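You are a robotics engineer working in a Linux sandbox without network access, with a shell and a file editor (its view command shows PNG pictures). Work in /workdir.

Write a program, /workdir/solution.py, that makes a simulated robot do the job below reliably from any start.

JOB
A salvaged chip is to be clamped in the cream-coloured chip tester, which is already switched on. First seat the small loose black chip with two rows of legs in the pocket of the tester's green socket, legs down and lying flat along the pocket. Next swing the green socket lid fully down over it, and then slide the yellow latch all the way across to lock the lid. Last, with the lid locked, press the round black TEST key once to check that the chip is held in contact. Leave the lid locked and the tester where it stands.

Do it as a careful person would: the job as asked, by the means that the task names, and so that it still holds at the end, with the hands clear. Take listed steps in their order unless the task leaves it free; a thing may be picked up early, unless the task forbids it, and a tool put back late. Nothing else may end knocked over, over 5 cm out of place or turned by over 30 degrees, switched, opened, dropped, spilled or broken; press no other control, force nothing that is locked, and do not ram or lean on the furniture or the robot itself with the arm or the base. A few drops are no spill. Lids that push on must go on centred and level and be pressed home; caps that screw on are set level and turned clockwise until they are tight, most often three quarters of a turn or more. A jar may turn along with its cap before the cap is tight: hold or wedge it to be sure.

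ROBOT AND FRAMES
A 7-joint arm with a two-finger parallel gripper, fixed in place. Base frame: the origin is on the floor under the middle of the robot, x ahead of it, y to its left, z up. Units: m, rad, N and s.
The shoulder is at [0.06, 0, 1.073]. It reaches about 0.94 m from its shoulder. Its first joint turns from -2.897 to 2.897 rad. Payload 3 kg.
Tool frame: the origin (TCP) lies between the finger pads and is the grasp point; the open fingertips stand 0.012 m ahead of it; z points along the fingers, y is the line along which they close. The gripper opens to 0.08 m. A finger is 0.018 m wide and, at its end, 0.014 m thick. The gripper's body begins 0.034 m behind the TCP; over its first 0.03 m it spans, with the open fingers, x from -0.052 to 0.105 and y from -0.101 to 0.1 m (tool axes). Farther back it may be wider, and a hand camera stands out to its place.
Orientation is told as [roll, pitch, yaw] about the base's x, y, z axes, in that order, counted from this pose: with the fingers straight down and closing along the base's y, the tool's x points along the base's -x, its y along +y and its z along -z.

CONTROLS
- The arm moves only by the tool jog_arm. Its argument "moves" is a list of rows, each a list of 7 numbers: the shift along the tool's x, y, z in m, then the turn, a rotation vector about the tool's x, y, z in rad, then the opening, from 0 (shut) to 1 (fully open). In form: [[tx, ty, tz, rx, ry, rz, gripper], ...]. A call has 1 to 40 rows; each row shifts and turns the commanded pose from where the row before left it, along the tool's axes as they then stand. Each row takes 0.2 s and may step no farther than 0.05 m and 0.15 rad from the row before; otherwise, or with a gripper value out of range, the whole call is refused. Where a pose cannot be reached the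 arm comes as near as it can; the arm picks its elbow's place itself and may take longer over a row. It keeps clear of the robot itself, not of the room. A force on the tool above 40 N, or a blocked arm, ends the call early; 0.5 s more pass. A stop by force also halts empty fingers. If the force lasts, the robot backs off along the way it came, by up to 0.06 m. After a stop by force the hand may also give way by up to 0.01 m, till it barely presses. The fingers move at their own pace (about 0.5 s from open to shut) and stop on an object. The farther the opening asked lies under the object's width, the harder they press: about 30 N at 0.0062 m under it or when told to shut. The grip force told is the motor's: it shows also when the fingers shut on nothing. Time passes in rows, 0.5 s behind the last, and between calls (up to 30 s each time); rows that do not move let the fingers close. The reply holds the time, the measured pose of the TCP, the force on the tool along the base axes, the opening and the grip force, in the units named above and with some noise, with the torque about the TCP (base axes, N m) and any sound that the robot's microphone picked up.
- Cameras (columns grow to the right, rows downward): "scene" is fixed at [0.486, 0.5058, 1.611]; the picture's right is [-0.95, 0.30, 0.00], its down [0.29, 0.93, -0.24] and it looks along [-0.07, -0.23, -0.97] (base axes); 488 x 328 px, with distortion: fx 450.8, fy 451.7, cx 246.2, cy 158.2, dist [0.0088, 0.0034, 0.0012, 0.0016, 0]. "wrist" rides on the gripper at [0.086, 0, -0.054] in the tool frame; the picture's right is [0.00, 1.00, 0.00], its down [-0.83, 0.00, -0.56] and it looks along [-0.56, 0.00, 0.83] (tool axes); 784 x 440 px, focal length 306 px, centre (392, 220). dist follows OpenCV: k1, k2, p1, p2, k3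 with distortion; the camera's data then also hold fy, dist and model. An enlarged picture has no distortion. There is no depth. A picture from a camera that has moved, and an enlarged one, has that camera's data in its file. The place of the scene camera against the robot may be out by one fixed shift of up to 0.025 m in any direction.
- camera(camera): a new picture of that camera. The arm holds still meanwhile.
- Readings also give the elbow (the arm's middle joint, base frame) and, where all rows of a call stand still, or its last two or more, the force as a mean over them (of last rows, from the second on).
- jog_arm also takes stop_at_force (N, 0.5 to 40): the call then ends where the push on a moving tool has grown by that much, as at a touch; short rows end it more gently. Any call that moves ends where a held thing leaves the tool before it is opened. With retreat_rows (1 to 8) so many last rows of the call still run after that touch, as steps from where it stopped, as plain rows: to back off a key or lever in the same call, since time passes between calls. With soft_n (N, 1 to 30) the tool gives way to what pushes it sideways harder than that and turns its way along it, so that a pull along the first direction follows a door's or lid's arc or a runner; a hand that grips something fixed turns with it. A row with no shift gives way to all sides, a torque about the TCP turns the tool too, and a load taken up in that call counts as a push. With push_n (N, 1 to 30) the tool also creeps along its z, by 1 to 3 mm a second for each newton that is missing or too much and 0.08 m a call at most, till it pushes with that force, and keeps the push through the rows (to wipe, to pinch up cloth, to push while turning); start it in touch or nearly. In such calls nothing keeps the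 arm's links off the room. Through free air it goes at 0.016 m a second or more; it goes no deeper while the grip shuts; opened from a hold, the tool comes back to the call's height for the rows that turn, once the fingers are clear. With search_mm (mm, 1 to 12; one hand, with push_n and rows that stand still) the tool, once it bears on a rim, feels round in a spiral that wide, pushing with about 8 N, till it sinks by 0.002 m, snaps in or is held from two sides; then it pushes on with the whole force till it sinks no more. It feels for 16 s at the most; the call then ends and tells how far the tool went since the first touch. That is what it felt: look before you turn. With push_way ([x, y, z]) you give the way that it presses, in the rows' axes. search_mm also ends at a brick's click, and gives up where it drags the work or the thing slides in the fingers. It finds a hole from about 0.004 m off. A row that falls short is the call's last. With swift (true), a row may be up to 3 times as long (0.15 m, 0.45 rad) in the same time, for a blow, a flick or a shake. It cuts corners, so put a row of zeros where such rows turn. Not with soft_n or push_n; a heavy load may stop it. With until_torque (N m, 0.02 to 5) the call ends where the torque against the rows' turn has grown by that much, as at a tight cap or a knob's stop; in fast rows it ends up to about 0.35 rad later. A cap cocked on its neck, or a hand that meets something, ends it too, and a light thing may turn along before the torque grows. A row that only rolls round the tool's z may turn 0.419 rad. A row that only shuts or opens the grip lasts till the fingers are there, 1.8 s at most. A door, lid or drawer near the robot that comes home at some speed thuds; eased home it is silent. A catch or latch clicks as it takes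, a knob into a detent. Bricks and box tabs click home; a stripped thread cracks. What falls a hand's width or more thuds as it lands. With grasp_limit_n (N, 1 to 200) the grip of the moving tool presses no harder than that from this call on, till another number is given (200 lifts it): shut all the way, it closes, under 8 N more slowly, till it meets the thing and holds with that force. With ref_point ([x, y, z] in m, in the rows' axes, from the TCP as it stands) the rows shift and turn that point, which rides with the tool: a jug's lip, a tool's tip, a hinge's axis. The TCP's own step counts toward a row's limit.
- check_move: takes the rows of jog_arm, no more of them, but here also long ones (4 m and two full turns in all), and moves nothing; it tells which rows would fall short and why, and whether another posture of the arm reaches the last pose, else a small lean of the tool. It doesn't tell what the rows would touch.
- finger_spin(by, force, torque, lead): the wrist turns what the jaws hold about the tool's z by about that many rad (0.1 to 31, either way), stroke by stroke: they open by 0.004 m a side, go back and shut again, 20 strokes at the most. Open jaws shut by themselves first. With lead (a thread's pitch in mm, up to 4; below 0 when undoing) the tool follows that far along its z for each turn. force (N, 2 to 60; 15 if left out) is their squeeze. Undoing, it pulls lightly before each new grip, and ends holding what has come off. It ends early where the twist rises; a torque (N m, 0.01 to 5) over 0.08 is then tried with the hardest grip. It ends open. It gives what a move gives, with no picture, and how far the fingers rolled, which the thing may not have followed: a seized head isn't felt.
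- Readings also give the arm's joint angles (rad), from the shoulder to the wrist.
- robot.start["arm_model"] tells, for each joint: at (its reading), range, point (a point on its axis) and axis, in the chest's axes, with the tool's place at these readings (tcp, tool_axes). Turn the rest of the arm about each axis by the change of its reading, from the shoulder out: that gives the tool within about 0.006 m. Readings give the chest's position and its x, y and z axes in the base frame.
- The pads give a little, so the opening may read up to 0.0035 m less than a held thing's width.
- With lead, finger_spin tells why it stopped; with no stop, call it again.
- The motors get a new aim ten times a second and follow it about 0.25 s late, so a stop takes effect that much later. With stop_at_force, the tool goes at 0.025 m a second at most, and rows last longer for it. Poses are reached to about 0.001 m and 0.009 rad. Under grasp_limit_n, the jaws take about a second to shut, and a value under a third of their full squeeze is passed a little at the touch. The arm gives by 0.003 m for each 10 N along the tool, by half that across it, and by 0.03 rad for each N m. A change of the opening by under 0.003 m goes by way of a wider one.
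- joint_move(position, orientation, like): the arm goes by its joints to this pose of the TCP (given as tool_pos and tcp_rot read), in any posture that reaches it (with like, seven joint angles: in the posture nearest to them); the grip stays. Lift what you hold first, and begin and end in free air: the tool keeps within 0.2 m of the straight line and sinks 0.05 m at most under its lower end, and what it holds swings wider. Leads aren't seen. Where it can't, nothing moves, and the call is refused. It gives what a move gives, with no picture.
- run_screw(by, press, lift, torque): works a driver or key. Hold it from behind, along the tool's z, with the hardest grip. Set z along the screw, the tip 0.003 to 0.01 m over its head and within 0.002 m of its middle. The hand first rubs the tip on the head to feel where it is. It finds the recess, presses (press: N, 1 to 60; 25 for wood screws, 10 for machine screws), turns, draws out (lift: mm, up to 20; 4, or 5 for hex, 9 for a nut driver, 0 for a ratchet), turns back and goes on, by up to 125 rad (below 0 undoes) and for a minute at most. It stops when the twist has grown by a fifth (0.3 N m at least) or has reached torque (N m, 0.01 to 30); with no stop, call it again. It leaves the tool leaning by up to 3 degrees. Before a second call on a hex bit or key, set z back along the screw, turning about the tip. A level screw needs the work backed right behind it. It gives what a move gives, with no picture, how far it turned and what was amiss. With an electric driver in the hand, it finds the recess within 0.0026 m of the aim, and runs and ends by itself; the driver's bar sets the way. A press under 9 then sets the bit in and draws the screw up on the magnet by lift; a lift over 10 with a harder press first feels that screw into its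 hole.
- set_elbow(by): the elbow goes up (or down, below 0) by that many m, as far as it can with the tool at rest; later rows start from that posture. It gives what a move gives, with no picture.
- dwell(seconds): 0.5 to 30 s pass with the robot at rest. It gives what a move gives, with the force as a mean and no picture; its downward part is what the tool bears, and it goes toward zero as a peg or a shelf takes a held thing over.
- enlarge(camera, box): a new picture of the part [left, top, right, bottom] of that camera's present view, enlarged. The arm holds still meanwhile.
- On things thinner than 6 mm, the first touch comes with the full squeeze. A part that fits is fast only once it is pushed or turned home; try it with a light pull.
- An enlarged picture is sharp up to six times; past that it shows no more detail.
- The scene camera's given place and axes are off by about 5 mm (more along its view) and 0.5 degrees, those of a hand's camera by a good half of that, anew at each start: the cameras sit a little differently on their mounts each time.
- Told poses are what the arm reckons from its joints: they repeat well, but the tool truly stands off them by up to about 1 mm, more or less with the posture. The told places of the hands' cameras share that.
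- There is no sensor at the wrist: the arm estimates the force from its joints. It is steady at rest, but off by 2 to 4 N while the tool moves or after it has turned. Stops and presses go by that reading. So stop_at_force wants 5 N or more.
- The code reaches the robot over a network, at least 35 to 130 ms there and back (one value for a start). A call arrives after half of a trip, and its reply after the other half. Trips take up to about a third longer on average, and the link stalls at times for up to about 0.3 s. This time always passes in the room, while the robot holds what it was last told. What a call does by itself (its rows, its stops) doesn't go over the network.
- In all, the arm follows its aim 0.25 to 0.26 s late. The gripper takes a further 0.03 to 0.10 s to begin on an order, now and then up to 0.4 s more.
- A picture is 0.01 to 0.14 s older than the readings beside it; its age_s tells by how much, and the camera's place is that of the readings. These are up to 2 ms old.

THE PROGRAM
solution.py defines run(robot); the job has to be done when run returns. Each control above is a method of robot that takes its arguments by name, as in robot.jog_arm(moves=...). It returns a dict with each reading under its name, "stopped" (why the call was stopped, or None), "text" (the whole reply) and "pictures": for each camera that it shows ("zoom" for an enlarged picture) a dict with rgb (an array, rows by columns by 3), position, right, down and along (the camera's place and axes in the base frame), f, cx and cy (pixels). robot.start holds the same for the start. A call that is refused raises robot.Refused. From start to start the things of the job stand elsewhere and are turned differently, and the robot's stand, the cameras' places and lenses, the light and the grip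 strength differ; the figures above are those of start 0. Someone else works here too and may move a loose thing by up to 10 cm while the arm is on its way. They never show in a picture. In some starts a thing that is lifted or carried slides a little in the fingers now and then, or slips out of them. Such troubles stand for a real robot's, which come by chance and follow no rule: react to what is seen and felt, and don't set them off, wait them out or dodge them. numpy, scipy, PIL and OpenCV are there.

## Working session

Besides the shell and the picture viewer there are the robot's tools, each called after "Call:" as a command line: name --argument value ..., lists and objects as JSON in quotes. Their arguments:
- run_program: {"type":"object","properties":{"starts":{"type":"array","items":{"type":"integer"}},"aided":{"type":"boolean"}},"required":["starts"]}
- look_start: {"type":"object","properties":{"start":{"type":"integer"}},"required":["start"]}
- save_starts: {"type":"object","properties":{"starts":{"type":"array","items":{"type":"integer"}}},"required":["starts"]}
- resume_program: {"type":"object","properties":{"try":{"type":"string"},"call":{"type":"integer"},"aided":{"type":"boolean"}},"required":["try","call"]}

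Start 0 reads:
time: 0.0
tool_pos: [0.1855, 0.3295, 1.0045]
tcp_rot: [-0.004, 0.003, -0.005]
ft_force: [0.0, 0.0, 0.0]
wrist_torque: [0.0, 0.0, 0.0]
width: 0.08
grip_force: 0.1
joint angles: [1.194, -0.52, 0.014, 2.77, 0.01, 0.897, 1.204]
elbow: [0.0269, -0.079, 1.3881]
chest position: [0.0, 0.0, 1.073]
chest axes: [[1.0, 0.0, 0.0], [0.0, 1.0, 0.0], [0.0, 0.0, 1.0]]
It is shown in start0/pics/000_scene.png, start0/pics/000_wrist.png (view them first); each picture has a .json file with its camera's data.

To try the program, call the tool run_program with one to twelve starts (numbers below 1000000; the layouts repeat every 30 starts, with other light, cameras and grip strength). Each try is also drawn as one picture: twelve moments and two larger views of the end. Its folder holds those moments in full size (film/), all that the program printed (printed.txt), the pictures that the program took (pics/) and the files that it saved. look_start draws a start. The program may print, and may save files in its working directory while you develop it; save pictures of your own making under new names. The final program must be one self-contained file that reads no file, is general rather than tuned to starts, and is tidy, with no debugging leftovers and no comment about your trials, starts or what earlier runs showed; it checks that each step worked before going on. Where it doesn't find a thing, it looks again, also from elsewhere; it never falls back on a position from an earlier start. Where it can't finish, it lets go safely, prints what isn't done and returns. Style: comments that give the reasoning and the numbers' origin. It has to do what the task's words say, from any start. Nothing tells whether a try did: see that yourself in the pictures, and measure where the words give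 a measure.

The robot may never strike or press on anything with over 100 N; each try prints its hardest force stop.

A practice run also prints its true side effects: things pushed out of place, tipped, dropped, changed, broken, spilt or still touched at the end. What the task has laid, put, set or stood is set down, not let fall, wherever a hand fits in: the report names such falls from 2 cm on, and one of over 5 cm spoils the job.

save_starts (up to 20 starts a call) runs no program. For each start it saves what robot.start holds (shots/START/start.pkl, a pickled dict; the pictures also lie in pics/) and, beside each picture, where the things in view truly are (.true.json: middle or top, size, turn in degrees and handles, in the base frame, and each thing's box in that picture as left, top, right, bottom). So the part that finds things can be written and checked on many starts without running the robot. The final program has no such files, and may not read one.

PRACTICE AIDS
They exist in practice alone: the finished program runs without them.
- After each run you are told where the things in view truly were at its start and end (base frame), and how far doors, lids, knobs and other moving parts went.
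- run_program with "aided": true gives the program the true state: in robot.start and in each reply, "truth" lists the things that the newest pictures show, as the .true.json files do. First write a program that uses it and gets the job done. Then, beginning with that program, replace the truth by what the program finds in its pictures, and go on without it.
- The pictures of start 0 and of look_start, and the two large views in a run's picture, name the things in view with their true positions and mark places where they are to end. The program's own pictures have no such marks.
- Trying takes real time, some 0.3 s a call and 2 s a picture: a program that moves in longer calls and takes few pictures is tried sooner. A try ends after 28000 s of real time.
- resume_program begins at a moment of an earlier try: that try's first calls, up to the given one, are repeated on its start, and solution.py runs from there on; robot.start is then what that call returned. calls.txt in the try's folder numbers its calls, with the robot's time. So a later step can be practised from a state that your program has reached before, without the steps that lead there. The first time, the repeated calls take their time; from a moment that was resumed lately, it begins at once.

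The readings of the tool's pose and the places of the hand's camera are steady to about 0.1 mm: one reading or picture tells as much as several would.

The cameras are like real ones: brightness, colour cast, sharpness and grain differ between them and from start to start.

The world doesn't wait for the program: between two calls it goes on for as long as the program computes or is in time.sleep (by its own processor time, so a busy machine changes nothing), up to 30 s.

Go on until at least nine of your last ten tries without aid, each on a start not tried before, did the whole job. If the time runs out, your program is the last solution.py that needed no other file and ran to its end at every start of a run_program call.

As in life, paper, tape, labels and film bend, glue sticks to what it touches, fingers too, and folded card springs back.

```bash
cd /workdir; ls -laR . | head -50; cat start0/pics/*.json; nproc; free -g; python3 -V; pip list 2>/dev/null
```

```text
.:
total 16
drwxr-xr-x  4 agent agent 4096 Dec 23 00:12 .
drwxr-xr-x 22 root  root  4096 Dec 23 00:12 ..
drwxr-xr-x  2 agent agent 4096 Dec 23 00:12 pics
drwxr-xr-x  3 agent agent 4096 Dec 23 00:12 start0

./pics:
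total 8
drwxr-xr-x 2 agent agent 4096 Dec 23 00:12 .
drwxr-xr-x 4 agent agent 4096 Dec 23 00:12 ..

./start0:
total 12
drwxr-xr-x 3 agent agent 4096 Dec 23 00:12 .
drwxr-xr-x 4 agent agent 4096 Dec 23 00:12 ..
drwxr-xr-x 2 agent agent 4096 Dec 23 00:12 pics

./start0/pics:
total 680
drwxr-xr-x 2 agent agent   4096 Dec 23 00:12 .
drwxr-xr-x 3 agent agent   4096 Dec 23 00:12 ..
-rw-r--r-- 1 agent agent    273 Jan  1  1970 000_scene.json
-rw-r--r-- 1 agent agent 228266 Jan  1  1970 000_scene.png
-rw-r--r-- 1 agent agent    196 Jan  1  1970 000_wrist.json
-rw-r--r-- 1 agent agent 447064 Jan  1  1970 000_wrist.png
{"position": [0.486, 0.5058, 1.611], "right": [-0.9542, 0.2992, 0.0], "down": [0.2901, 0.9251, -0.2449], "along": [-0.0733, -0.2337, -0.9696], "f": 450.8, "cx": 246.2, "cy": 158.2, "fy": 451.7, "dist": [0.0088, 0.0034, 0.0012, 0.0016, 0], "model": "radial", "age_s": 0.093}{"position": [0.0994, 0.3293, 1.0592], "right": [0.0066, 1.0, -0.003], "down": [0.8281, -0.0038, 0.5606], "along": [0.5606, -0.0062, -0.8281], "f": 305.5, "cx": 392.0, "cy": 220.0, "age_s": 0.104}2
               total        used        free      shared  buff/cache   available
Mem:               3           0           3           0           0           3
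Swap:              0           0           0
Python 3.13.15
```

View /workdir/start0/pics/000_scene.png

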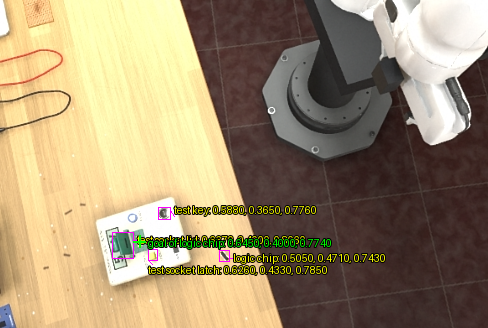

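View /workdir/start0/pics/000_wrist.png

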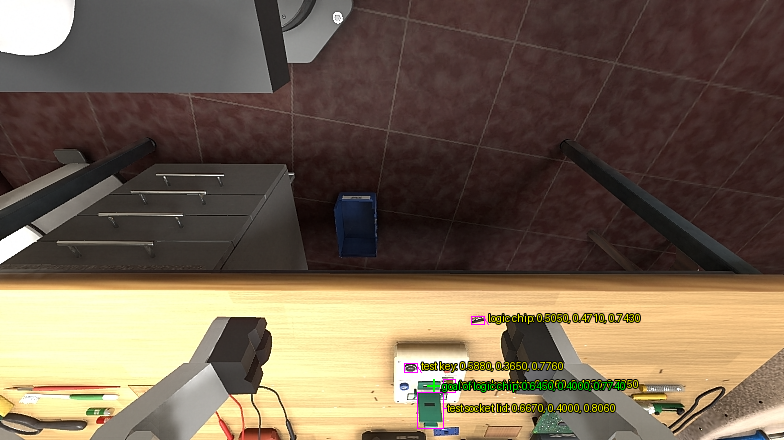

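Call:
save_starts --starts '[0,1,2,3,4,5,6,7,8,9,10,11,12,13,14,15,16,17,18,19]'

```text
shots/0: start.pkl, pics/000_scene.true.json, pics/000_wrist.true.json
shots/1: start.pkl, pics/000_scene.true.json, pics/000_wrist.true.json
shots/2: start.pkl, pics/000_scene.true.json, pics/000_wrist.true.json
shots/3: start.pkl, pics/000_scene.true.json, pics/000_wrist.true.json
shots/4: start.pkl, pics/000_scene.true.json, pics/000_wrist.true.json
shots/5: start.pkl, pics/000_scene.true.json, pics/000_wrist.true.json
shots/6: start.pkl, pics/000_scene.true.json, pics/000_wrist.true.json
shots/7: start.pkl, pics/000_scene.true.json, pics/000_wrist.true.json
shots/8: start.pkl, pics/000_scene.true.json, pics/000_wrist.true.json
shots/9: start.pkl, pics/000_scene.true.json, pics/000_wrist.true.json
shots/10: start.pkl, pics/000_scene.true.json, pics/000_wrist.true.json
shots/11: start.pkl, pics/000_scene.true.json, pics/000_wrist.true.json
shots/12: start.pkl, pics/000_scene.true.json, pics/000_wrist.true.json
shots/13: start.pkl, pics/000_scene.true.json, pics/000_wrist.true.json
shots/14: start.pkl, pics/000_scene.true.json, pics/000_wrist.true.json
shots/15: start.pkl, pics/000_scene.true.json, pics/000_wrist.true.json
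shots/16: start.pkl, pics/000_scene.true.json, pics/000_wrist.true.json
shots/17: start.pkl, pics/000_scene.true.json, pics/000_wrist.true.json
shots/18: start.pkl, pics/000_scene.true.json, pics/000_wrist.true.json
shots/19: start.pkl, pics/000_scene.true.json, pics/000_wrist.true.json
```

Call:
look_start --start 1

```text
time: 0.0
tool_pos: [0.4098, 0.0642, 0.999]
tcp_rot: [0.002, 0.0, -0.002]
ft_force: [0.0, 0.0, 0.0]
wrist_torque: [0.0, 0.0, 0.0]
width: 0.08
grip_force: 0.1
joint angles: [0.159, -0.501, 0.024, 2.77, 0.016, 0.873, 0.171]
elbow: [-0.0191, -0.0109, 1.39]
chest position: [-0.0001, -0.0, 1.0731]
chest axes: [[1.0, 0.0, 0.0], [0.0, 1.0, 0.0], [0.0, 0.0, 1.0]]
pictures: runs/002_start1/pics/000_scene.png, runs/002_start1/pics/000_wrist.png
```

Call:
save_starts --starts '[20,21,22,23,24,25,26,27,28,29]'

```text
shots/20: start.pkl, pics/000_scene.true.json, pics/000_wrist.true.json
shots/21: start.pkl, pics/000_scene.true.json, pics/000_wrist.true.json
shots/22: start.pkl, pics/000_scene.true.json, pics/000_wrist.true.json
shots/23: start.pkl, pics/000_scene.true.json, pics/000_wrist.true.json
shots/24: start.pkl, pics/000_scene.true.json, pics/000_wrist.true.json
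shots/25: start.pkl, pics/000_scene.true.json, pics/000_wrist.true.json
shots/26: start.pkl, pics/000_scene.true.json, pics/000_wrist.true.json
shots/27: start.pkl, pics/000_scene.true.json, pics/000_wrist.true.json
shots/28: start.pkl, pics/000_scene.true.json, pics/000_wrist.true.json
shots/29: start.pkl, pics/000_scene.true.json, pics/000_wrist.true.json
```

```bash
cd /workdir; ls shots/0/pics; cat shots/0/pics/*.true.json; echo; python3 -c "
import pickle
d=pickle.load(open('shots/0/start.pkl','rb'))
for k,v in d.items():
    if k!='pictures': print(k,v)
for c,p in d['pictures'].items(): print(c,{k:(v if k!='rgb' else v.shape) for k,v in p.items()})
import cv2,scipy,numpy;print(cv2.__version__,scipy.__version__,numpy.__version__)
"
```

```text
000_scene.json
000_scene.png
000_scene.true.json
000_wrist.json
000_wrist.png
000_wrist.true.json
{"time_s": 0.0, "things": [{"name": "logic chip", "centre": [0.505, 0.471, 0.743], "size": [0.019, 0.008, 0.006], "yaw": -68.0, "tilt": 0, "foot_top_z": [0.74, 0.746], "box": [219, 250, 229, 261]}, {"name": "test socket", "top": [0.645, 0.4, 0.774], "size": [0.021, 0.009], "yaw": -90.0}, {"name": "test socket lid", "centre": [0.667, 0.4, 0.806], "handles": [[0.676, 0.4, 0.827]], "moves": "turns", "axis": [0.0, 1.0, 0.0], "pivot": [0.662, 0.4, 0.782], "now": 100.0, "shut_open": [0.0, 100.0], "box": [112, 232, 133, 258]}, {"name": "test socket latch", "centre": [0.626, 0.433, 0.785], "handles": [[0.626, 0.434, 0.789]], "moves": "slides", "axis": [0.0, -1.0, 0.0], "now": 0.0, "shut_open": [0.007, 0.0], "box": [148, 249, 157, 260]}, {"name": "test key", "centre": [0.588, 0.365, 0.776], "handles": [[0.588, 0.365, 0.777]], "moves": "slides", "axis": [0.0, 0.0, -1.0], "now": -0.0, "shut_open": [0.0, 0.002], "box": [158, 207, 170, 219]}]}{"time_s":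 0.0, "things": [{"name": "logic chip", "centre": [0.505, 0.471, 0.743], "size": [0.019, 0.008, 0.006], "yaw": -68.0, "tilt": 0, "foot_top_z": [0.74, 0.746], "box": [471, 316, 484, 324]}, {"name": "test socket", "top": [0.645, 0.4, 0.774], "size": [0.021, 0.009], "yaw": -90.0}, {"name": "test socket lid", "centre": [0.667, 0.4, 0.806], "handles": [[0.676, 0.4, 0.827]], "moves": "turns", "axis": [0.0, 1.0, 0.0], "pivot": [0.662, 0.4, 0.782], "now": 100.0, "shut_open": [0.0, 100.0], "box": [417, 392, 443, 428]}, {"name": "test socket latch", "centre": [0.626, 0.433, 0.785], "handles": [[0.626, 0.434, 0.789]], "moves": "slides", "axis": [0.0, -1.0, 0.0], "now": 0.0, "shut_open": [0.007, 0.0], "box": [443, 379, 455, 392]}, {"name": "test key", "centre": [0.588, 0.365, 0.776], "handles": [[0.588, 0.365, 0.777]], "moves": "slides", "axis": [0.0, 0.0, -1.0], "now": -0.0, "shut_open": [0.0, 0.002], "box": [404, 363, 417, 372]}]}
stopped None
text time: 0.0
tool_pos: [0.1855, 0.3295, 1.0045]
tcp_rot: [-0.004, 0.003, -0.005]
ft_force: [0.0, 0.0, 0.0]
wrist_torque: [0.0, 0.0, 0.0]
width: 0.08
grip_force: 0.1
joint angles: [1.194, -0.52, 0.014, 2.77, 0.01, 0.897, 1.204]
elbow: [0.0269, -0.079, 1.3881]
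chest position: [0.0, 0.0, 1.073]
chest axes: [[1.0, 0.0, 0.0], [0.0, 1.0, 0.0], [0.0, 0.0, 1.0]]
time 0.0
tool_pos [0.1855, 0.3295, 1.0045]
tcp_rot [-0.004, 0.003, -0.005]
ft_force [0.0, 0.0, 0.0]
wrist_torque [0.0, 0.0, 0.0]
width 0.08
grip_force 0.1
joint angles [1.194, -0.52, 0.014, 2.77, 0.01, 0.897, 1.204]
elbow [0.0269, -0.079, 1.3881]
chest position [0.0, 0.0, 1.073]
chest axes [[1.0, 0.0, 0.0], [0.0, 1.0, 0.0], [0.0, 0.0, 1.0]]
arm_model {'at': [1.19293, -0.52063, 0.01361, 2.76896, 0.01117, 0.89658, 1.20358], 'range': [[-2.86234, 2.86234], [-1.72788, 1.72788], [-2.86234, 2.86234], [0.10472, 3.03687], [-2.86234, 2.86234], [-0.57596, 3.12414], [-3.64774, 2.07694]], 'point': [[0.06, 0.0, 0.0], [0.06, 0.0, 0.0], [0.002, -0.1461, 0.2741], [0.0274, -0.0792, 0.3152], [0.1541, 0.2481, 0.1387], [0.1541, 0.2481, 0.1387], [0.1858, 0.3297, 0.0314]], 'axis': [[0.0, 0.0, 1.0], [-0.9295, 0.3689, 0.0], [-0.1835, -0.4623, 0.8675], [-0.9338, 0.3579, -0.0068], [0.2827, 0.7259, -0.627], [-0.9312, 0.3644, 0.002], [-0.0031, -0.0026, -1.0]], 'slides': [False, False, False, False, False, False, False], 'tcp': [0.1855, 0.3295, -0.0686], 'tool_axes': [[-1.0, 0.0057, 0.0031], [0.0057, 1.0, -0.0026], [-0.0031, -0.0026, -1.0]]}
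scene {'position': array([0.486 , 0.5058, 1.611 ]), 'right': array([-0.9542,  0.2992,  0.    ]), 'down': array([ 0.2901,  0.9251, -0.2449]), 'along': array([-0.0733, -0.2337, -0.9696]), 'f': 450.8, 'cx': 246.2, 'cy': 158.2, 'fy': 451.7, 'dist': array([0.0088, 0.0034, 0.0012, 0.0016, 0.    ]), 'model': 'radial', 'age_s': 0.093, 'rgb': (328, 488, 3)}
wrist {'position': array([0.0994, 0.3293, 1.0592]), 'right': array([ 0.0066,  1.    , -0.003 ]), 'down': array([ 0.8281, -0.0038,  0.5606]), 'along': array([ 0.5606, -0.0062, -0.8281]), 'f': 305.5, 'cx': 392.0, 'cy': 220.0, 'age_s': 0.104, 'rgb': (440, 784, 3)}
4.12.0 1.16.1 2.3.5
```

```bash
cd /workdir; mkdir -p dev; cat > dev/summ.py <<'E'
import pickle,json,numpy as np,cv2
ims=[];wr=[]
for s in range(30):
    d=pickle.load(open(f'shots/{s}/start.pkl','rb'))
    T={}
    for c in('scene','wrist'):
        for t in json.load(open(f'shots/{s}/pics/000_{c}.true.json'))['things']: T[t['name']]=t
    p=d['pictures']['scene']
    print(s,d['tool_pos'],np.round(d['chest position'],3),p['rgb'].shape,p['f'],p['position'],d['pictures']['wrist']['f'],d['pictures']['wrist']['rgb'].shape)
    for n,t in T.items(): print('    ',n,{k:v for k,v in t.items() if k not in('name','box','moves')})
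    ims.append(cv2.resize(p['rgb'],(488,328)));wr.append(cv2.resize(d['pictures']['wrist']['rgb'],(588,330)))
for k in range(3):
    a=ims[k*12:k*12+12]; a+= [a[0]*0]*(12-len(a))
    cv2.imwrite(f'dev/sc{k}.png',np.vstack([np.hstack(a[i*4:i*4+4]) for i in range(3)])[...,::-1])
    a=wr[k*12:k*12+12]; a+= [a[0]*0]*(12-len(a))
    cv2.imwrite(f'dev/wr{k}.png',np.vstack([np.hstack(a[i*3:i*3+3]) for i in range(4)])[...,::-1])
E
python3 dev/summ.py | head -62
```

```text
0 [0.1855, 0.3295, 1.0045] [0.    0.    1.073] (328, 488, 3) 450.8 [0.486  0.5058 1.611 ] 305.5 (440, 784, 3)
     logic chip {'centre': [0.505, 0.471, 0.743], 'size': [0.019, 0.008, 0.006], 'yaw': -68.0, 'tilt': 0, 'foot_top_z': [0.74, 0.746]}
     test socket {'top': [0.645, 0.4, 0.774], 'size': [0.021, 0.009], 'yaw': -90.0}
     test socket lid {'centre': [0.667, 0.4, 0.806], 'handles': [[0.676, 0.4, 0.827]], 'axis': [0.0, 1.0, 0.0], 'pivot': [0.662, 0.4, 0.782], 'now': 100.0, 'shut_open': [0.0, 100.0]}
     test socket latch {'centre': [0.626, 0.433, 0.785], 'handles': [[0.626, 0.434, 0.789]], 'axis': [0.0, -1.0, 0.0], 'now': 0.0, 'shut_open': [0.007, 0.0]}
     test key {'centre': [0.588, 0.365, 0.776], 'handles': [[0.588, 0.365, 0.777]], 'axis': [0.0, 0.0, -1.0], 'now': -0.0, 'shut_open': [0.0, 0.002]}
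1 [0.4098, 0.0642, 0.999] [-0.    -0.     1.073] (328, 488, 3) 450.8 [0.6506 0.1679 1.5548] 305.5 (440, 784, 3)
     logic chip {'centre': [0.512, 0.269, 0.743], 'size': [0.019, 0.008, 0.006], 'yaw': 172.0, 'tilt': 0, 'foot_top_z': [0.74, 0.746]}
     test socket {'top': [0.545, 0.35, 0.774], 'size': [0.021, 0.009], 'yaw': -90.0}
     test socket lid {'centre': [0.567, 0.35, 0.806], 'handles': [[0.576, 0.35, 0.827]], 'axis': [0.0, 1.0, 0.0], 'pivot': [0.562, 0.35, 0.782], 'now': 100.0, 'shut_open': [0.0, 100.0]}
     test socket latch {'centre': [0.526, 0.383, 0.785], 'handles': [[0.526, 0.384, 0.789]], 'axis': [0.0, -1.0, 0.0], 'now': 0.0, 'shut_open': [0.007, 0.0]}
     test key {'centre': [0.488, 0.315, 0.776], 'handles': [[0.488, 0.315, 0.777]], 'axis': [0.0, 0.0, -1.0], 'now': -0.0, 'shut_open': [0.0, 0.002]}
     supply trimmer {'centre': [0.546, 0.306, 0.777], 'axis': [0.0, 0.0, -1.0], 'pivot': [0.546, 0.306, 0.774], 'now': 120.0, 'shut_open': [0.0, 240.0]}
     black test lead {'centre': [0.695, 0.018, 0.747], 'corners': [[0.797, -0.007, 0.78], [0.754, 0.05, 0.745], [0.626, 0.039, 0.742], [0.622, 0.011, 0.742]], 'top_z': 0.78}
     chip tester switch {'centre': [0.485, 0.375, 0.779], 'handles': [[0.485, 0.375, 0.78]], 'axis': [0.0, -1.0, 0.0], 'now': 0.01, 'shut_open': [0.0, 0.01]}
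     chip tester {'centre': [0.54, 0.35, 0.763], 'size': [0.124, 0.15, 0.046], 'yaw': -90.0, 'tilt': 0, 'foot_top_z': [0.74, 0.786]}
     red test lead {'centre': [0.694, -0.068, 0.747], 'corners': [[0.754, -0.1, 0.745], [0.797, -0.043, 0.78], [0.616, -0.062, 0.742], [0.619, -0.084, 0.742]], 'top_z': 0.78}
     used perfboard {'centre': [0.64, -0.2, 0.741], 'size': [0.08, 0.055, 0.002], 'yaw': -90.0, 'tilt': 0, 'foot_top_z': [0.74, 0.742]}
2 [0.3435, 0.4419, 1.0581] [ 0.    -0.     1.073] (328, 488, 3) 389.1 [0.4785 0.247  1.6367] 305.5 (440, 784, 3)
     logic chip {'centre': [0.779, 0.474, 0.743], 'size': [0.019, 0.008, 0.006], 'yaw': 146.0, 'tilt': 0, 'foot_top_z': [0.74, 0.746]}
     test socket {'top': [0.645, 0.4, 0.774], 'size': [0.021, 0.009], 'yaw': -90.0}
     test socket lid {'centre': [0.667, 0.4, 0.806], 'handles': [[0.676, 0.4, 0.827]], 'axis': [0.0, 1.0, 0.0], 'pivot': [0.662, 0.4, 0.782], 'now': 100.0, 'shut_open': [0.0, 100.0]}
     test socket latch {'centre': [0.626, 0.433, 0.785], 'handles': [[0.626, 0.434, 0.789]], 'axis': [0.0, -1.0, 0.0], 'now': 0.0, 'shut_open': [0.007, 0.0]}
     test key {'centre': [0.588, 0.365, 0.776], 'handles': [[0.588, 0.365, 0.777]], 'axis': [0.0, 0.0, -1.0], 'now': -0.0, 'shut_open': [0.0, 0.002]}
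     chip tester switch {'centre': [0.585, 0.425, 0.779], 'handles': [[0.585, 0.425, 0.78]], 'axis': [0.0, -1.0, 0.0], 'now': 0.01, 'shut_open': [0.0, 0.01]}
     chip tester {'centre': [0.64, 0.4, 0.763], 'size': [0.124, 0.15, 0.046], 'yaw': -90.0, 'tilt': 0, 'foot_top_z': [0.74, 0.786]}
3 [0.1416, 0.42, 1.024] [-0.    -0.     1.073] (328, 488, 3) 450.8 [0.2191 0.5046 1.5918] 305.5 (440, 784, 3)
     logic chip {'centre': [0.51, 0.486, 0.743], 'size': [0.019, 0.008, 0.006], 'yaw': 163.0, 'tilt': 0, 'foot_top_z': [0.74, 0.746]}
     test socket {'top': [0.595, 0.4, 0.774], 'size': [0.021, 0.009], 'yaw': -90.0}
     test socket lid {'centre': [0.617, 0.4, 0.806], 'handles': [[0.626, 0.4, 0.827]], 'axis': [0.0, 1.0, 0.0], 'pivot': [0.612, 0.4, 0.782], 'now': 100.0, 'shut_open': [0.0, 100.0]}
     test socket latch {'centre': [0.576, 0.433, 0.785], 'handles': [[0.576, 0.434, 0.789]], 'axis': [0.0, -1.0, 0.0], 'now': 0.0, 'shut_open': [0.007, 0.0]}
     test key {'centre': [0.538, 0.365, 0.776], 'handles': [[0.538, 0.365, 0.777]], 'axis': [0.0, 0.0, -1.0], 'now': -0.0, 'shut_open': [0.0, 0.002]}
4 [0.0527, 0.5536, 1.0066] [ 0.    -0.     1.073] (328, 488, 3) 373.2 [0.3063 0.3242 1.6016] 305.5 (440, 784, 3)
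     logic chip {'centre': [0.16, 0.779, 0.743], 'size': [0.019, 0.008, 0.006], 'yaw': -52.0, 'tilt': 0, 'foot_top_z': [0.74, 0.746]}
     test socket {'top': [0.35, 0.595, 0.774], 'size': [0.021, 0.009], 'yaw': 0.0}
     test socket lid {'centre': [0.35, 0.617, 0.806], 'handles': [[0.35, 0.626, 0.827]], 'axis': [-1.0, 0.0, 0.0], 'pivot': [0.35, 0.612, 0.782], 'now': 100.0, 'shut_open': [0.0, 100.0]}
     test socket latch {'centre': [0.317, 0.576, 0.785], 'handles': [[0.316, 0.576, 0.789]], 'axis': [1.0, 0.0, 0.0], 'now': 0.0, 'shut_open': [0.007, 0.0]}
     test key {'centre': [0.385, 0.538, 0.776], 'handles': [[0.385, 0.538, 0.777]], 'axis': [0.0, 0.0, -1.0], 'now': -0.0, 'shut_open': [0.0, 0.002]}
     spare circuit board {'centre': [0.055, 0.74, 0.761], 'size': [0.098, 0.159, 0.042], 'yaw': 0.0, 'tilt': 0, 'foot_top_z': [0.74, 0.782]}
     green pump nozzle {'centre': [-0.032, 0.729, 0.75], 'size': [0.02, 0.02, 0.027], 'yaw': 87.0, 'tilt': 90, 'foot_top_z': [0.74, 0.76]}
     yellow pocket screwdriver {'centre': [-0.084, 0.697, 0.746], 'size': [0.013, 0.011, 0.123], 'yaw': 92.0, 'tilt': 90, 'foot_top_z': [0.74, 0.751]}
     chip tester switch {'centre': [0.325, 0.535, 0.779], 'handles': [[0.325, 0.535, 0.78]], 'axis': [1.0, 0.0, 0.0], 'now': 0.01, 'shut_open': [0.0, 0.01]}
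     chip tester {'centre': [0.35, 0.59, 0.763], 'size': [0.124, 0.15, 0.046], 'yaw': 0.0, 'tilt': 0, 'foot_top_z': [0.74, 0.786]}
     red soldering iron {'centre': [-0.028, 0.88, 0.801], 'size': [0.031, 0.031, 0.224], 'yaw': 90.0, 'tilt': 91, 'foot_top_z': [0.783, 0.819]}
     iron stand {'centre': [-0.02, 0.88, 0.779], 'size': [0.2, 0.07, 0.078], 'yaw': 0.0, 'tilt': 0, 'foot_top_z': [0.74, 0.817]}
     perfboard {'centre': [0.15, 0.874, 0.741], 'size': [0.08, 0.055, 0.002], 'yaw': 0.0, 'tilt': 0, 'foot_top_z': [0.74, 0.742]}
     dusty filter {'centre': [0.18, 0.928, 0.848], 'size': [0.12, 0.009, 0.148], 'yaw': 0.0, 'tilt': 0, 'foot_top_z': [0.774, 0.922]}
5 [0.4053, -0.1009, 1.0063] [ 0.    -0.     1.073] (328, 488, 3) 450.8 [0.4611 0.1699 1.6919] 305.5 (440, 784, 3)
     logic chip {'centre': [0.697, 0.38, 0.743], 'size': [0.019, 0.008, 0.006], 'yaw': -158.0, 'tilt': 0, 'foot_top_z': [0.74, 0.746]}
     test socket {'top': [0.595, 0.35, 0.774], 'size': [0.021, 0.009], 'yaw': -90.0}
     test socket lid {'centre': [0.617, 0.35, 0.806], 'handles': [[0.626, 0.35, 0.827]], 'axis': [0.0, 1.0, 0.0], 'pivot': [0.612, 0.35, 0.782], 'now': 100.0, 'shut_open': [0.0, 100.0]}
     test socket latch {'centre': [0.576, 0.383, 0.785], 'handles': [[0.576, 0.384, 0.789]], 'axis': [0.0, -1.0, 0.0], 'now': 0.0, 'shut_open': [0.007, 0.0]}
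     test key {'centre': [0.538, 0.315, 0.776], 'handles': [[0.538, 0.315, 0.777]], 'axis': [0.0, 0.0, -1.0], 'now': -0.0, 'shut_open': [0.0, 0.002]}
     used perfboard {'centre': [0.69, -0.2, 0.741], 'size': [0.08, 0.055, 0.002], 'yaw': -90.0, 'tilt': 0, 'foot_top_z': [0.74, 0.742]}
     red test lead {'centre': [0.744, -0.068, 0.747], 'corners': [[0.804, -0.1, 0.745], [0.847, -0.043, 0.78], [0.666, -0.062, 0.742], [0.669, -0.084, 0.742]], 'top_z': 0.78}
     black test lead {'centre': [0.745, 0.017, 0.747], 'corners': [[0.847, -0.007, 0.78], [0.804, 0.05, 0.745], [0.676, 0.039, 0.742], [0.672, 0.011, 0.742]], 'top_z': 0.78}
6 [0.4329, 0.2193, 0.9917] [0.    0.    1.073] (328, 488, 3) 450.8 [0.5487 0.5223 1.5301] 305.5 (440, 784, 3)
     logic chip {'centre': [0.468, 0.409, 0.743], 'size': [0.019, 0.008, 0.006], 'yaw': 110.0, 'tilt': 0, 'foot_top_z': [0.74, 0.746]}
     test socket {'top': [0.595, 0.3, 0.774], 'size': [0.021, 0.009], 'yaw': -90.0}
     test socket lid {'centre': [0.617, 0.3, 0.806], 'handles': [[0.626, 0.3, 0.827]], 'axis': [0.0, 1.0, 0.0], 'pivot': [0.612, 0.3, 0.782], 'now': 100.0, 'shut_open': [0.0, 100.0]}
     test socket latch {'centre': [0.576, 0.333, 0.785], 'handles': [[0.576, 0.334, 0.789]], 'axis': [0.0, -1.0, 0.0], 'now': 0.0, 'shut_open': [0.007, 0.0]}
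     test key {'centre': [0.538, 0.265, 0.776], 'handles': [[0.538, 0.265, 0.777]], 'axis': [0.0, 0.0, -1.0], 'now': -0.0, 'shut_open': [0.0, 0.002]}Traceback (most recent call last):
  File "/workdir/dev/summ.py", line 10, in <module>
    for n,t in T.items(): print('    ',n,{k:v for k,v in t.items() if k not in('name','box','moves')})
                          ~~~~~^^^^^^^^^^^^^^^^^^^^^^^^^^^^^^^^^^^^^^^^^^^^^^^^^^^^^^^^^^^^^^^^^^^^^^^
BrokenPipeError: [Errno 32] Broken pipe
```

View /workdir/dev/sc0.png

```text
The path /workdir/dev/sc0.png does not exist. Please provide a valid path.
```

```bash
cd /workdir; python3 dev/summ.py > dev/summ.txt; python3 - <<'E'
import pickle,json,numpy as np
names=set()
for s in range(30):
    d=pickle.load(open(f'shots/{s}/start.pkl','rb'))
    T={};S={}
    for c in('scene','wrist'):
        for t in json.load(open(f'shots/{s}/pics/000_{c}.true.json'))['things']:
            T[t['name']]=t
            if c=='scene':S[t['name']]=t
    names|=set(T)
    c=T.get('logic chip',{});k=T.get('test socket',{})
    print(s,d['tool_pos'],d['tcp_rot'],'chip',c.get('centre'),c.get('yaw'),c.get('tilt'),c.get('size'),'sock',k.get('top'),k.get('yaw'),T.get('test socket lid',{}).get('now'),T.get('test socket latch',{}).get('now'),'logic chip' in S,'test socket' in S)
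print(names)
E
```

```text
0 [0.1855, 0.3295, 1.0045] [-0.004, 0.003, -0.005] chip [0.505, 0.471, 0.743] -68.0 0 [0.019, 0.008, 0.006] sock [0.645, 0.4, 0.774] -90.0 100.0 0.0 True True
1 [0.4098, 0.0642, 0.999] [0.002, 0.0, -0.002] chip [0.512, 0.269, 0.743] 172.0 0 [0.019, 0.008, 0.006] sock [0.545, 0.35, 0.774] -90.0 100.0 0.0 True True
2 [0.3435, 0.4419, 1.0581] [0.0, 0.0, 0.0] chip [0.779, 0.474, 0.743] 146.0 0 [0.019, 0.008, 0.006] sock [0.645, 0.4, 0.774] -90.0 100.0 0.0 True True
3 [0.1416, 0.42, 1.024] [0.0, 0.0, -0.002] chip [0.51, 0.486, 0.743] 163.0 0 [0.019, 0.008, 0.006] sock [0.595, 0.4, 0.774] -90.0 100.0 0.0 True True
4 [0.0527, 0.5536, 1.0066] [0.0, 0.0, 0.0] chip [0.16, 0.779, 0.743] -52.0 0 [0.019, 0.008, 0.006] sock [0.35, 0.595, 0.774] 0.0 100.0 0.0 True True
5 [0.4053, -0.1009, 1.0063] [0.0, 0.0, 0.0] chip [0.697, 0.38, 0.743] -158.0 0 [0.019, 0.008, 0.006] sock [0.595, 0.35, 0.774] -90.0 100.0 0.0 True True
6 [0.4329, 0.2193, 0.9917] [0.0, 0.0, 0.0] chip [0.468, 0.409, 0.743] 110.0 0 [0.019, 0.008, 0.006] sock [0.595, 0.3, 0.774] -90.0 100.0 0.0 True True
7 [0.4595, 0.2061, 1.0624] [0.002, 0.0, -0.002] chip [0.638, 0.481, 0.743] 126.0 0 [0.019, 0.008, 0.006] sock [0.545, 0.35, 0.774] -90.0 100.0 0.0 True True
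8 [0.3756, 0.0095, 1.0756] [0.0, -0.002, 0.0] chip [0.532, 0.675, 0.743] 103.0 0 [0.019, 0.008, 0.006] sock [0.595, 0.35, 0.774] -90.0 100.0 0.0 True True
9 [0.2206, 0.3497, 1.026] [-0.002, 0.002, -0.003] chip [0.535, 0.467, 0.743] -55.0 0 [0.019, 0.008, 0.006] sock [0.545, 0.35, 0.774] -90.0 100.0 0.0 True True
10 [0.3135, -0.4291, 1.0731] [0.0, 0.0, 0.0] chip [0.878, -0.076, 0.743] -172.0 0 [0.019, 0.008, 0.006] sock [0.668, -0.173, 0.774] -135.0 100.0 0.0 True True
11 [0.4494, 0.2732, 1.0685] [0.0, 0.0, 0.002] chip [0.644, 0.492, 0.743] 100.0 0 [0.019, 0.008, 0.006] sock [0.595, 0.35, 0.774] -90.0 100.0 0.0 True True
12 [0.4769, 0.0896, 0.9947] [0.0, 0.0, 0.0] chip [0.545, 0.678, 0.743] -60.0 0 [0.019, 0.008, 0.006] sock [0.545, 0.35, 0.774] -90.0 100.0 0.0 True True
13 [0.3886, 0.2651, 1.0523] [0.0, 0.0, -0.002] chip [0.659, 0.425, 0.743] 125.0 0 [0.019, 0.008, 0.006] sock [0.545, 0.4, 0.774] -90.0 100.0 0.0 True True
14 [0.2688, 0.4589, 1.0618] [0.0, -0.002, 0.001] chip [0.145, 0.865, 0.743] 116.0 0 [0.019, 0.008, 0.006] sock [0.208, 0.633, 0.774] -45.0 100.0 0.0 True True
15 [0.4268, 0.3542, 1.0199] [0.0, 0.0, 0.0] chip [0.535, 0.441, 0.743] 42.0 0 [0.019, 0.008, 0.006] sock [0.595, 0.35, 0.774] -90.0 100.0 0.0 True True
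16 [0.4583, -0.0276, 1.0855] [0.0, 0.002, 0.0] chip [0.88, 0.094, 0.743] 39.0 0 [0.019, 0.008, 0.006] sock [0.598, -0.173, 0.774] -135.0 100.0 0.0 True True
17 [0.3342, -0.2718, 1.0736] [0.0, 0.0, 0.0] chip [0.882, -0.117, 0.743] -152.0 0 [0.019, 0.008, 0.006] sock [0.668, -0.103, 0.774] -135.0 100.0 0.0 True True
18 [0.4581, -0.0026, 1.0546] [0.0, 0.0, 0.0] chip [0.674, 0.588, 0.743] -28.0 0 [0.019, 0.008, 0.006] sock [0.595, 0.4, 0.774] -90.0 100.0 0.0 True True
19 [0.5411, 0.0099, 1.0111] [0.0, 0.0, 0.0] chip [0.668, 0.451, 0.743] -9.0 0 [0.019, 0.008, 0.006] sock [0.645, 0.3, 0.774] -90.0 100.0 0.0 True True
20 [0.1827, 0.3287, 1.0245] [0.0, 0.0, 0.0] chip [0.602, 0.678, 0.743] 172.0 0 [0.019, 0.008, 0.006] sock [0.645, 0.3, 0.774] -90.0 100.0 0.0 True True
21 [0.4045, 0.0116, 1.0267] [0.0, 0.0, 0.0] chip [0.741, 0.478, 0.743] -23.0 0 [0.019, 0.008, 0.006] sock [0.545, 0.35, 0.774] -90.0 100.0 0.0 True True
22 [0.4758, -0.0366, 1.065] [0.0, 0.0, 0.0] chip [0.504, 0.425, 0.743] 43.0 0 [0.019, 0.008, 0.006] sock [0.645, 0.4, 0.774] -90.0 100.0 0.0 True True
23 [0.2407, 0.4276, 1.0123] [0.0, 0.0, 0.0] chip [0.561, 0.667, 0.743] 177.0 0 [0.019, 0.008, 0.006] sock [0.545, 0.4, 0.774] -90.0 100.0 0.0 True True
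24 [0.3996, 0.0511, 1.0259] [0.0, 0.002, -0.003] chip [0.743, 0.347, 0.743] 102.0 0 [0.019, 0.008, 0.006] sock [0.595, 0.3, 0.774] -90.0 100.0 0.0 True True
25 [0.1759, 0.5087, 0.9994] [0.002, 0.0, 0.0] chip [0.611, 0.709, 0.743] -68.0 0 [0.019, 0.008, 0.006] sock [0.595, 0.35, 0.774] -90.0 100.0 0.0 True True
26 [0.4166, 0.1917, 1.0643] [0.0, 0.0, 0.0] chip [0.611, 0.508, 0.743] -45.0 0 [0.019, 0.008, 0.006] sock [0.595, 0.4, 0.774] -90.0 100.0 0.0 True True
27 [0.422, -0.1524, 1.0539] [-0.002, 0.0, 0.0] chip [0.863, -0.114, 0.743] 139.0 0 [0.019, 0.008, 0.006] sock [0.704, -0.138, 0.774] -135.0 100.0 0.0 True True
28 [0.4331, 0.3083, 1.0366] [0.002, -0.002, -0.002] chip [0.488, 0.379, 0.743] 180.0 0 [0.019, 0.008, 0.006] sock [0.595, 0.35, 0.774] -90.0 100.0 0.0 True True
29 [0.185, 0.497, 1.0697] [0.0, 0.0, 0.0] chip [0.543, 0.615, 0.743] -58.0 0 [0.019, 0.008, 0.006] sock [0.545, 0.4, 0.774] -90.0 100.0 0.0 True True
{'green pump nozzle', 'spare circuit board', '1 amp fuse', 'test socket latch', 'yellow pocket screwdriver', 'iron stand', 'test socket', 'perfboard', 'hot plate dial', 'black test lead', 'red test lead', 'red soldering iron', 'blown fuse', 'chip tester switch', 'supply trimmer', 'used perfboard', 'test key', 'dusty filter', 'chip tester', 'black probe', 'test socket lid', 'logic chip'}
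```

View /workdir/dev/sc0.png

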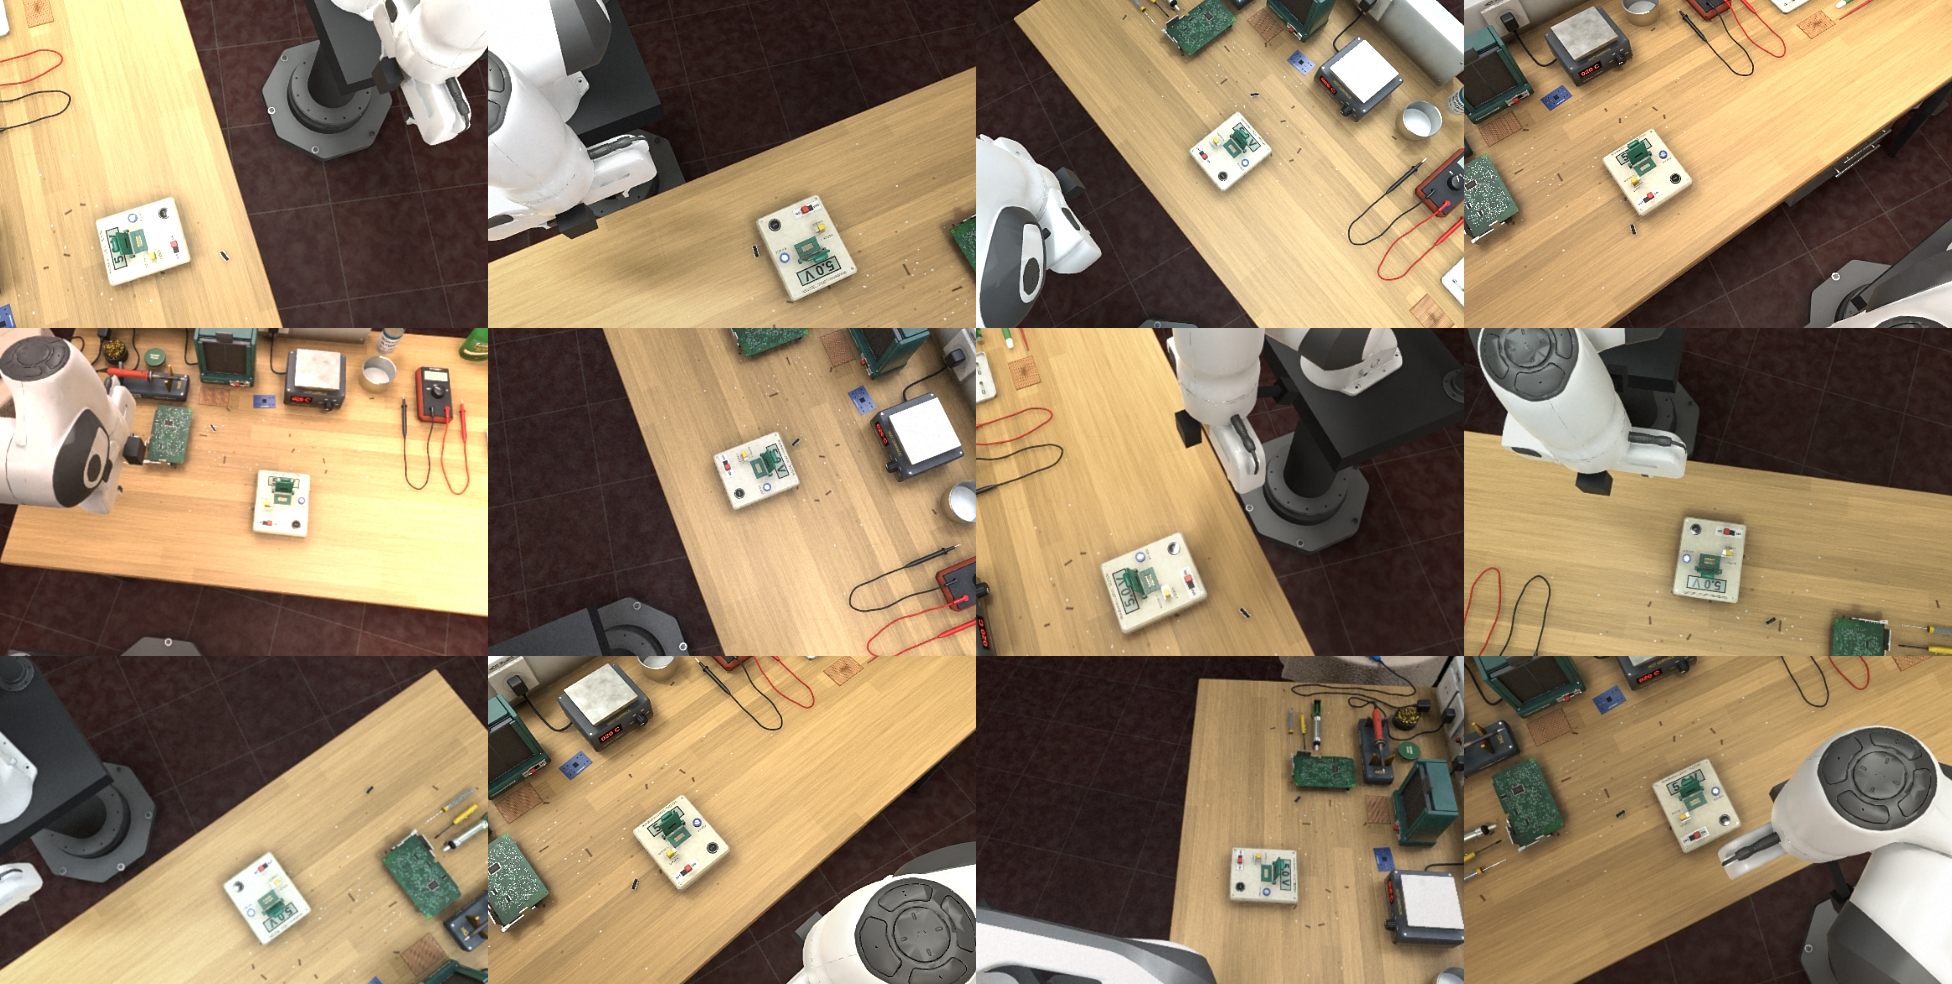

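View /workdir/dev/sc1.png

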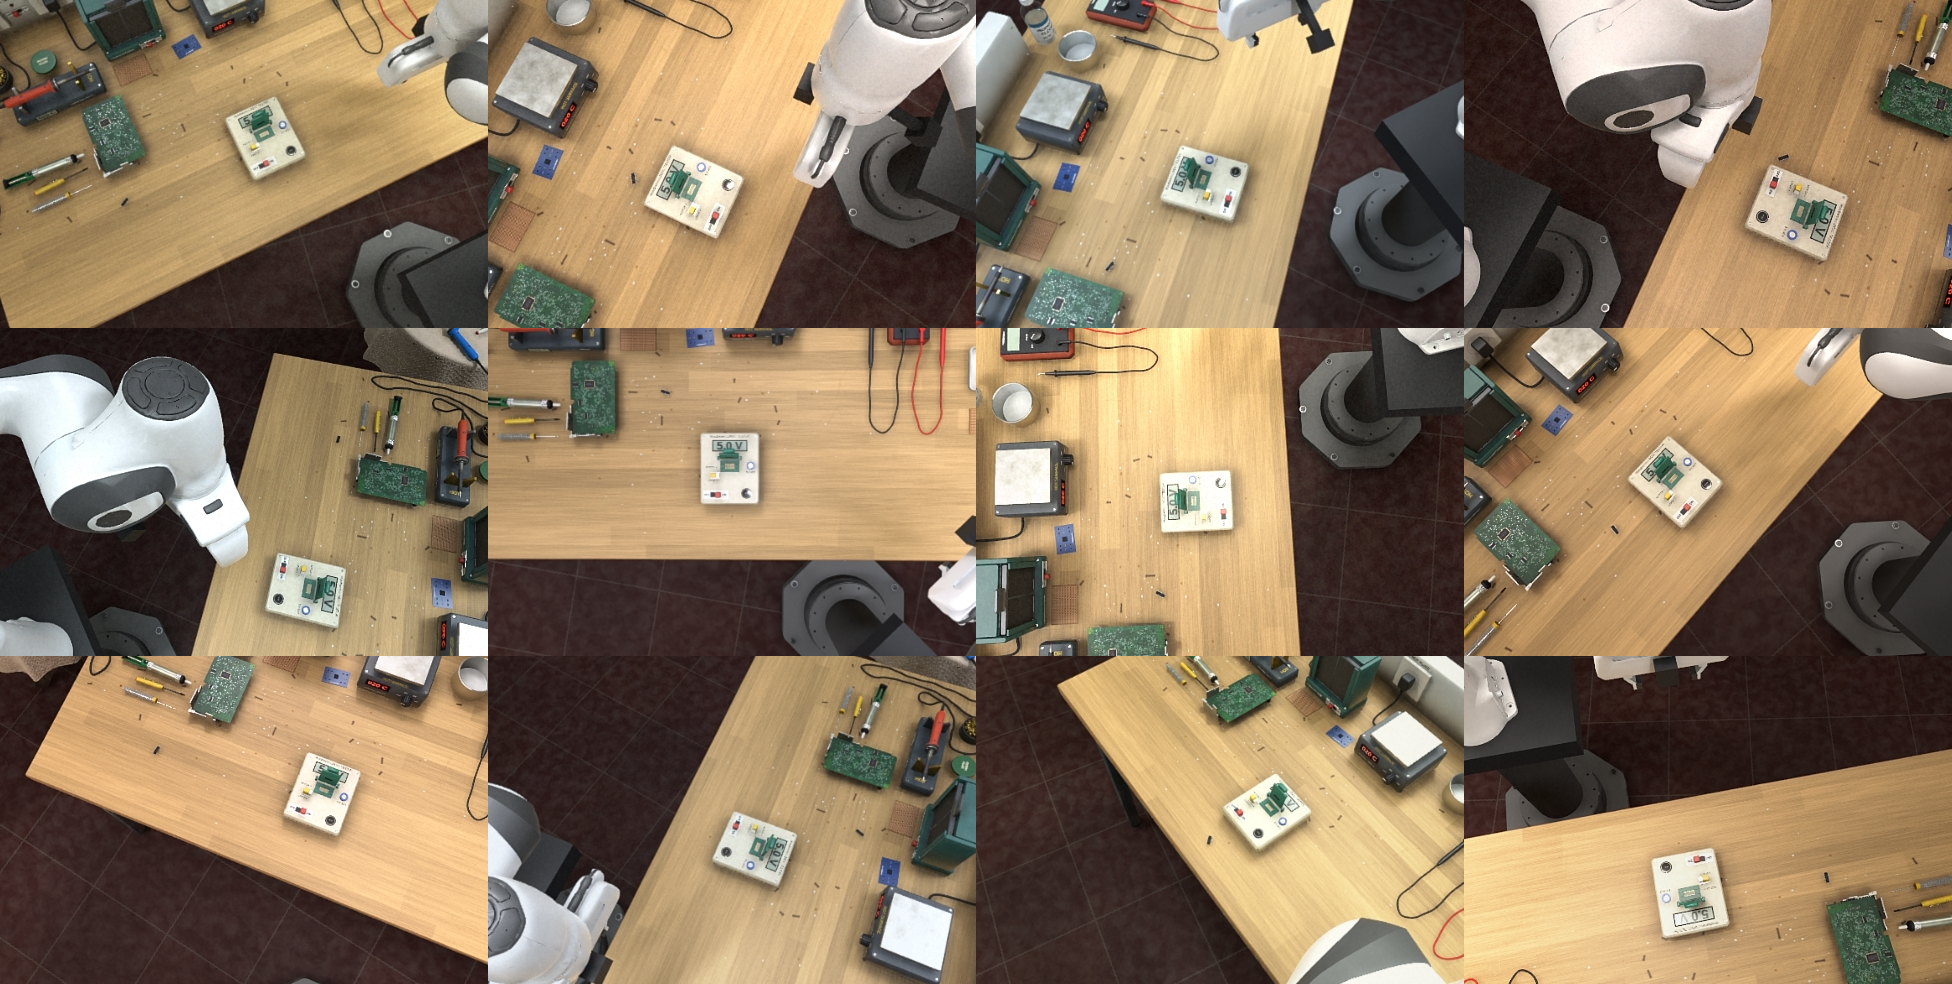

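```bash
cd /workdir; cat > solution.py <<'E'
import numpy as np, pickle
from scipy.spatial.transform import Rotation as Rot
R0=np.diag([-1.,1,-1])
def pose(r): return np.array(r['tool_pos']), Rot.from_euler('xyz',r['tcp_rot']).as_matrix()@R0
def Rz(a): return Rot.from_euler('z',a).as_matrix()
def Ry(a): return Rot.from_euler('y',a).as_matrix()
class A:
    def __init__(s,robot): s.r=robot; s.last=robot.start; s.p,s.R=pose(s.last); s.g=1
    def go(s,p,R=None,g=None,step=.04,**kw):
        R=s.R if R is None else R; g=s.g if g is None else g
        rv=Rot.from_matrix(s.R.T@R).as_rotvec()
        n=int(max(1,np.ceil(np.linalg.norm(p-s.p)/step),np.ceil(np.linalg.norm(rv)/.14)))
        rows=[];Rc=s.R
        for i in range(n):
            rows.append([*(Rc.T@(p-s.p)/n),*(rv/n),g]); Rc=Rc@Rot.from_rotvec(rv/n).as_matrix()
        s.last=s.r.jog_arm(moves=[[float(x) for x in r] for r in rows],**kw); s.g=g
        s.p,s.R=pose(s.last)
        print('err',np.round(s.p-p,4),np.round(Rot.from_matrix(s.R@R.T).as_rotvec(),4),s.last['stopped'],list(s.last['pictures']))
def run(robot):
    a=A(robot)
    S=np.array([.645,.4,.774])
    a.go(np.array([.5,.4,1.0]),R0)
    print(a.last['text'])
    robot.camera(camera='wrist')
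    a.go(S+[0,0,.12]); robot.camera(camera='wrist')
    a.go(S+[0,0,.07]); robot.camera(camera='wrist')
    r=robot.enlarge(camera='wrist',box=[292,150,492,300]); print(r['text'],{k:(v if k!='rgb' else v.shape) for k,v in r['pictures']['zoom'].items()})
    a.go(S+[-.02,0,.04]); robot.camera(camera='wrist')
    a.go(S+[0,0,.12]);
    a.go(S+[0.03,0,.1],Ry(.596)@R0);robot.camera(camera='wrist')
    robot.enlarge(camera='wrist',box=[292,140,492,300])
    a.go(S+[0,0,.12],Rz(np.pi/2)@R0)
    a.go(S+[0,0,.06]);robot.camera(camera='wrist')
    robot.enlarge(camera='wrist',box=[272,140,512,300])
    a.go(S+[0,0,.12],R0)
    a.go(S+[0,0,.12],Rz(-np.pi/2)@R0)
    a.go(S+[0,0,.06]);robot.camera(camera='wrist')
    robot.enlarge(camera='wrist',box=[272,140,512,300])
    print(a.last['text'])
    a.go(S+[0,0,.12],R0)
    C=np.array([.505,.471,.743])
    a.go(C+[0,0,.12]);robot.camera(camera='wrist')
    a.go(C+[0,0,.05]);robot.camera(camera='wrist')
    robot.enlarge(camera='wrist',box=[332,200,452,300])
E
```

```text
(no output)
```

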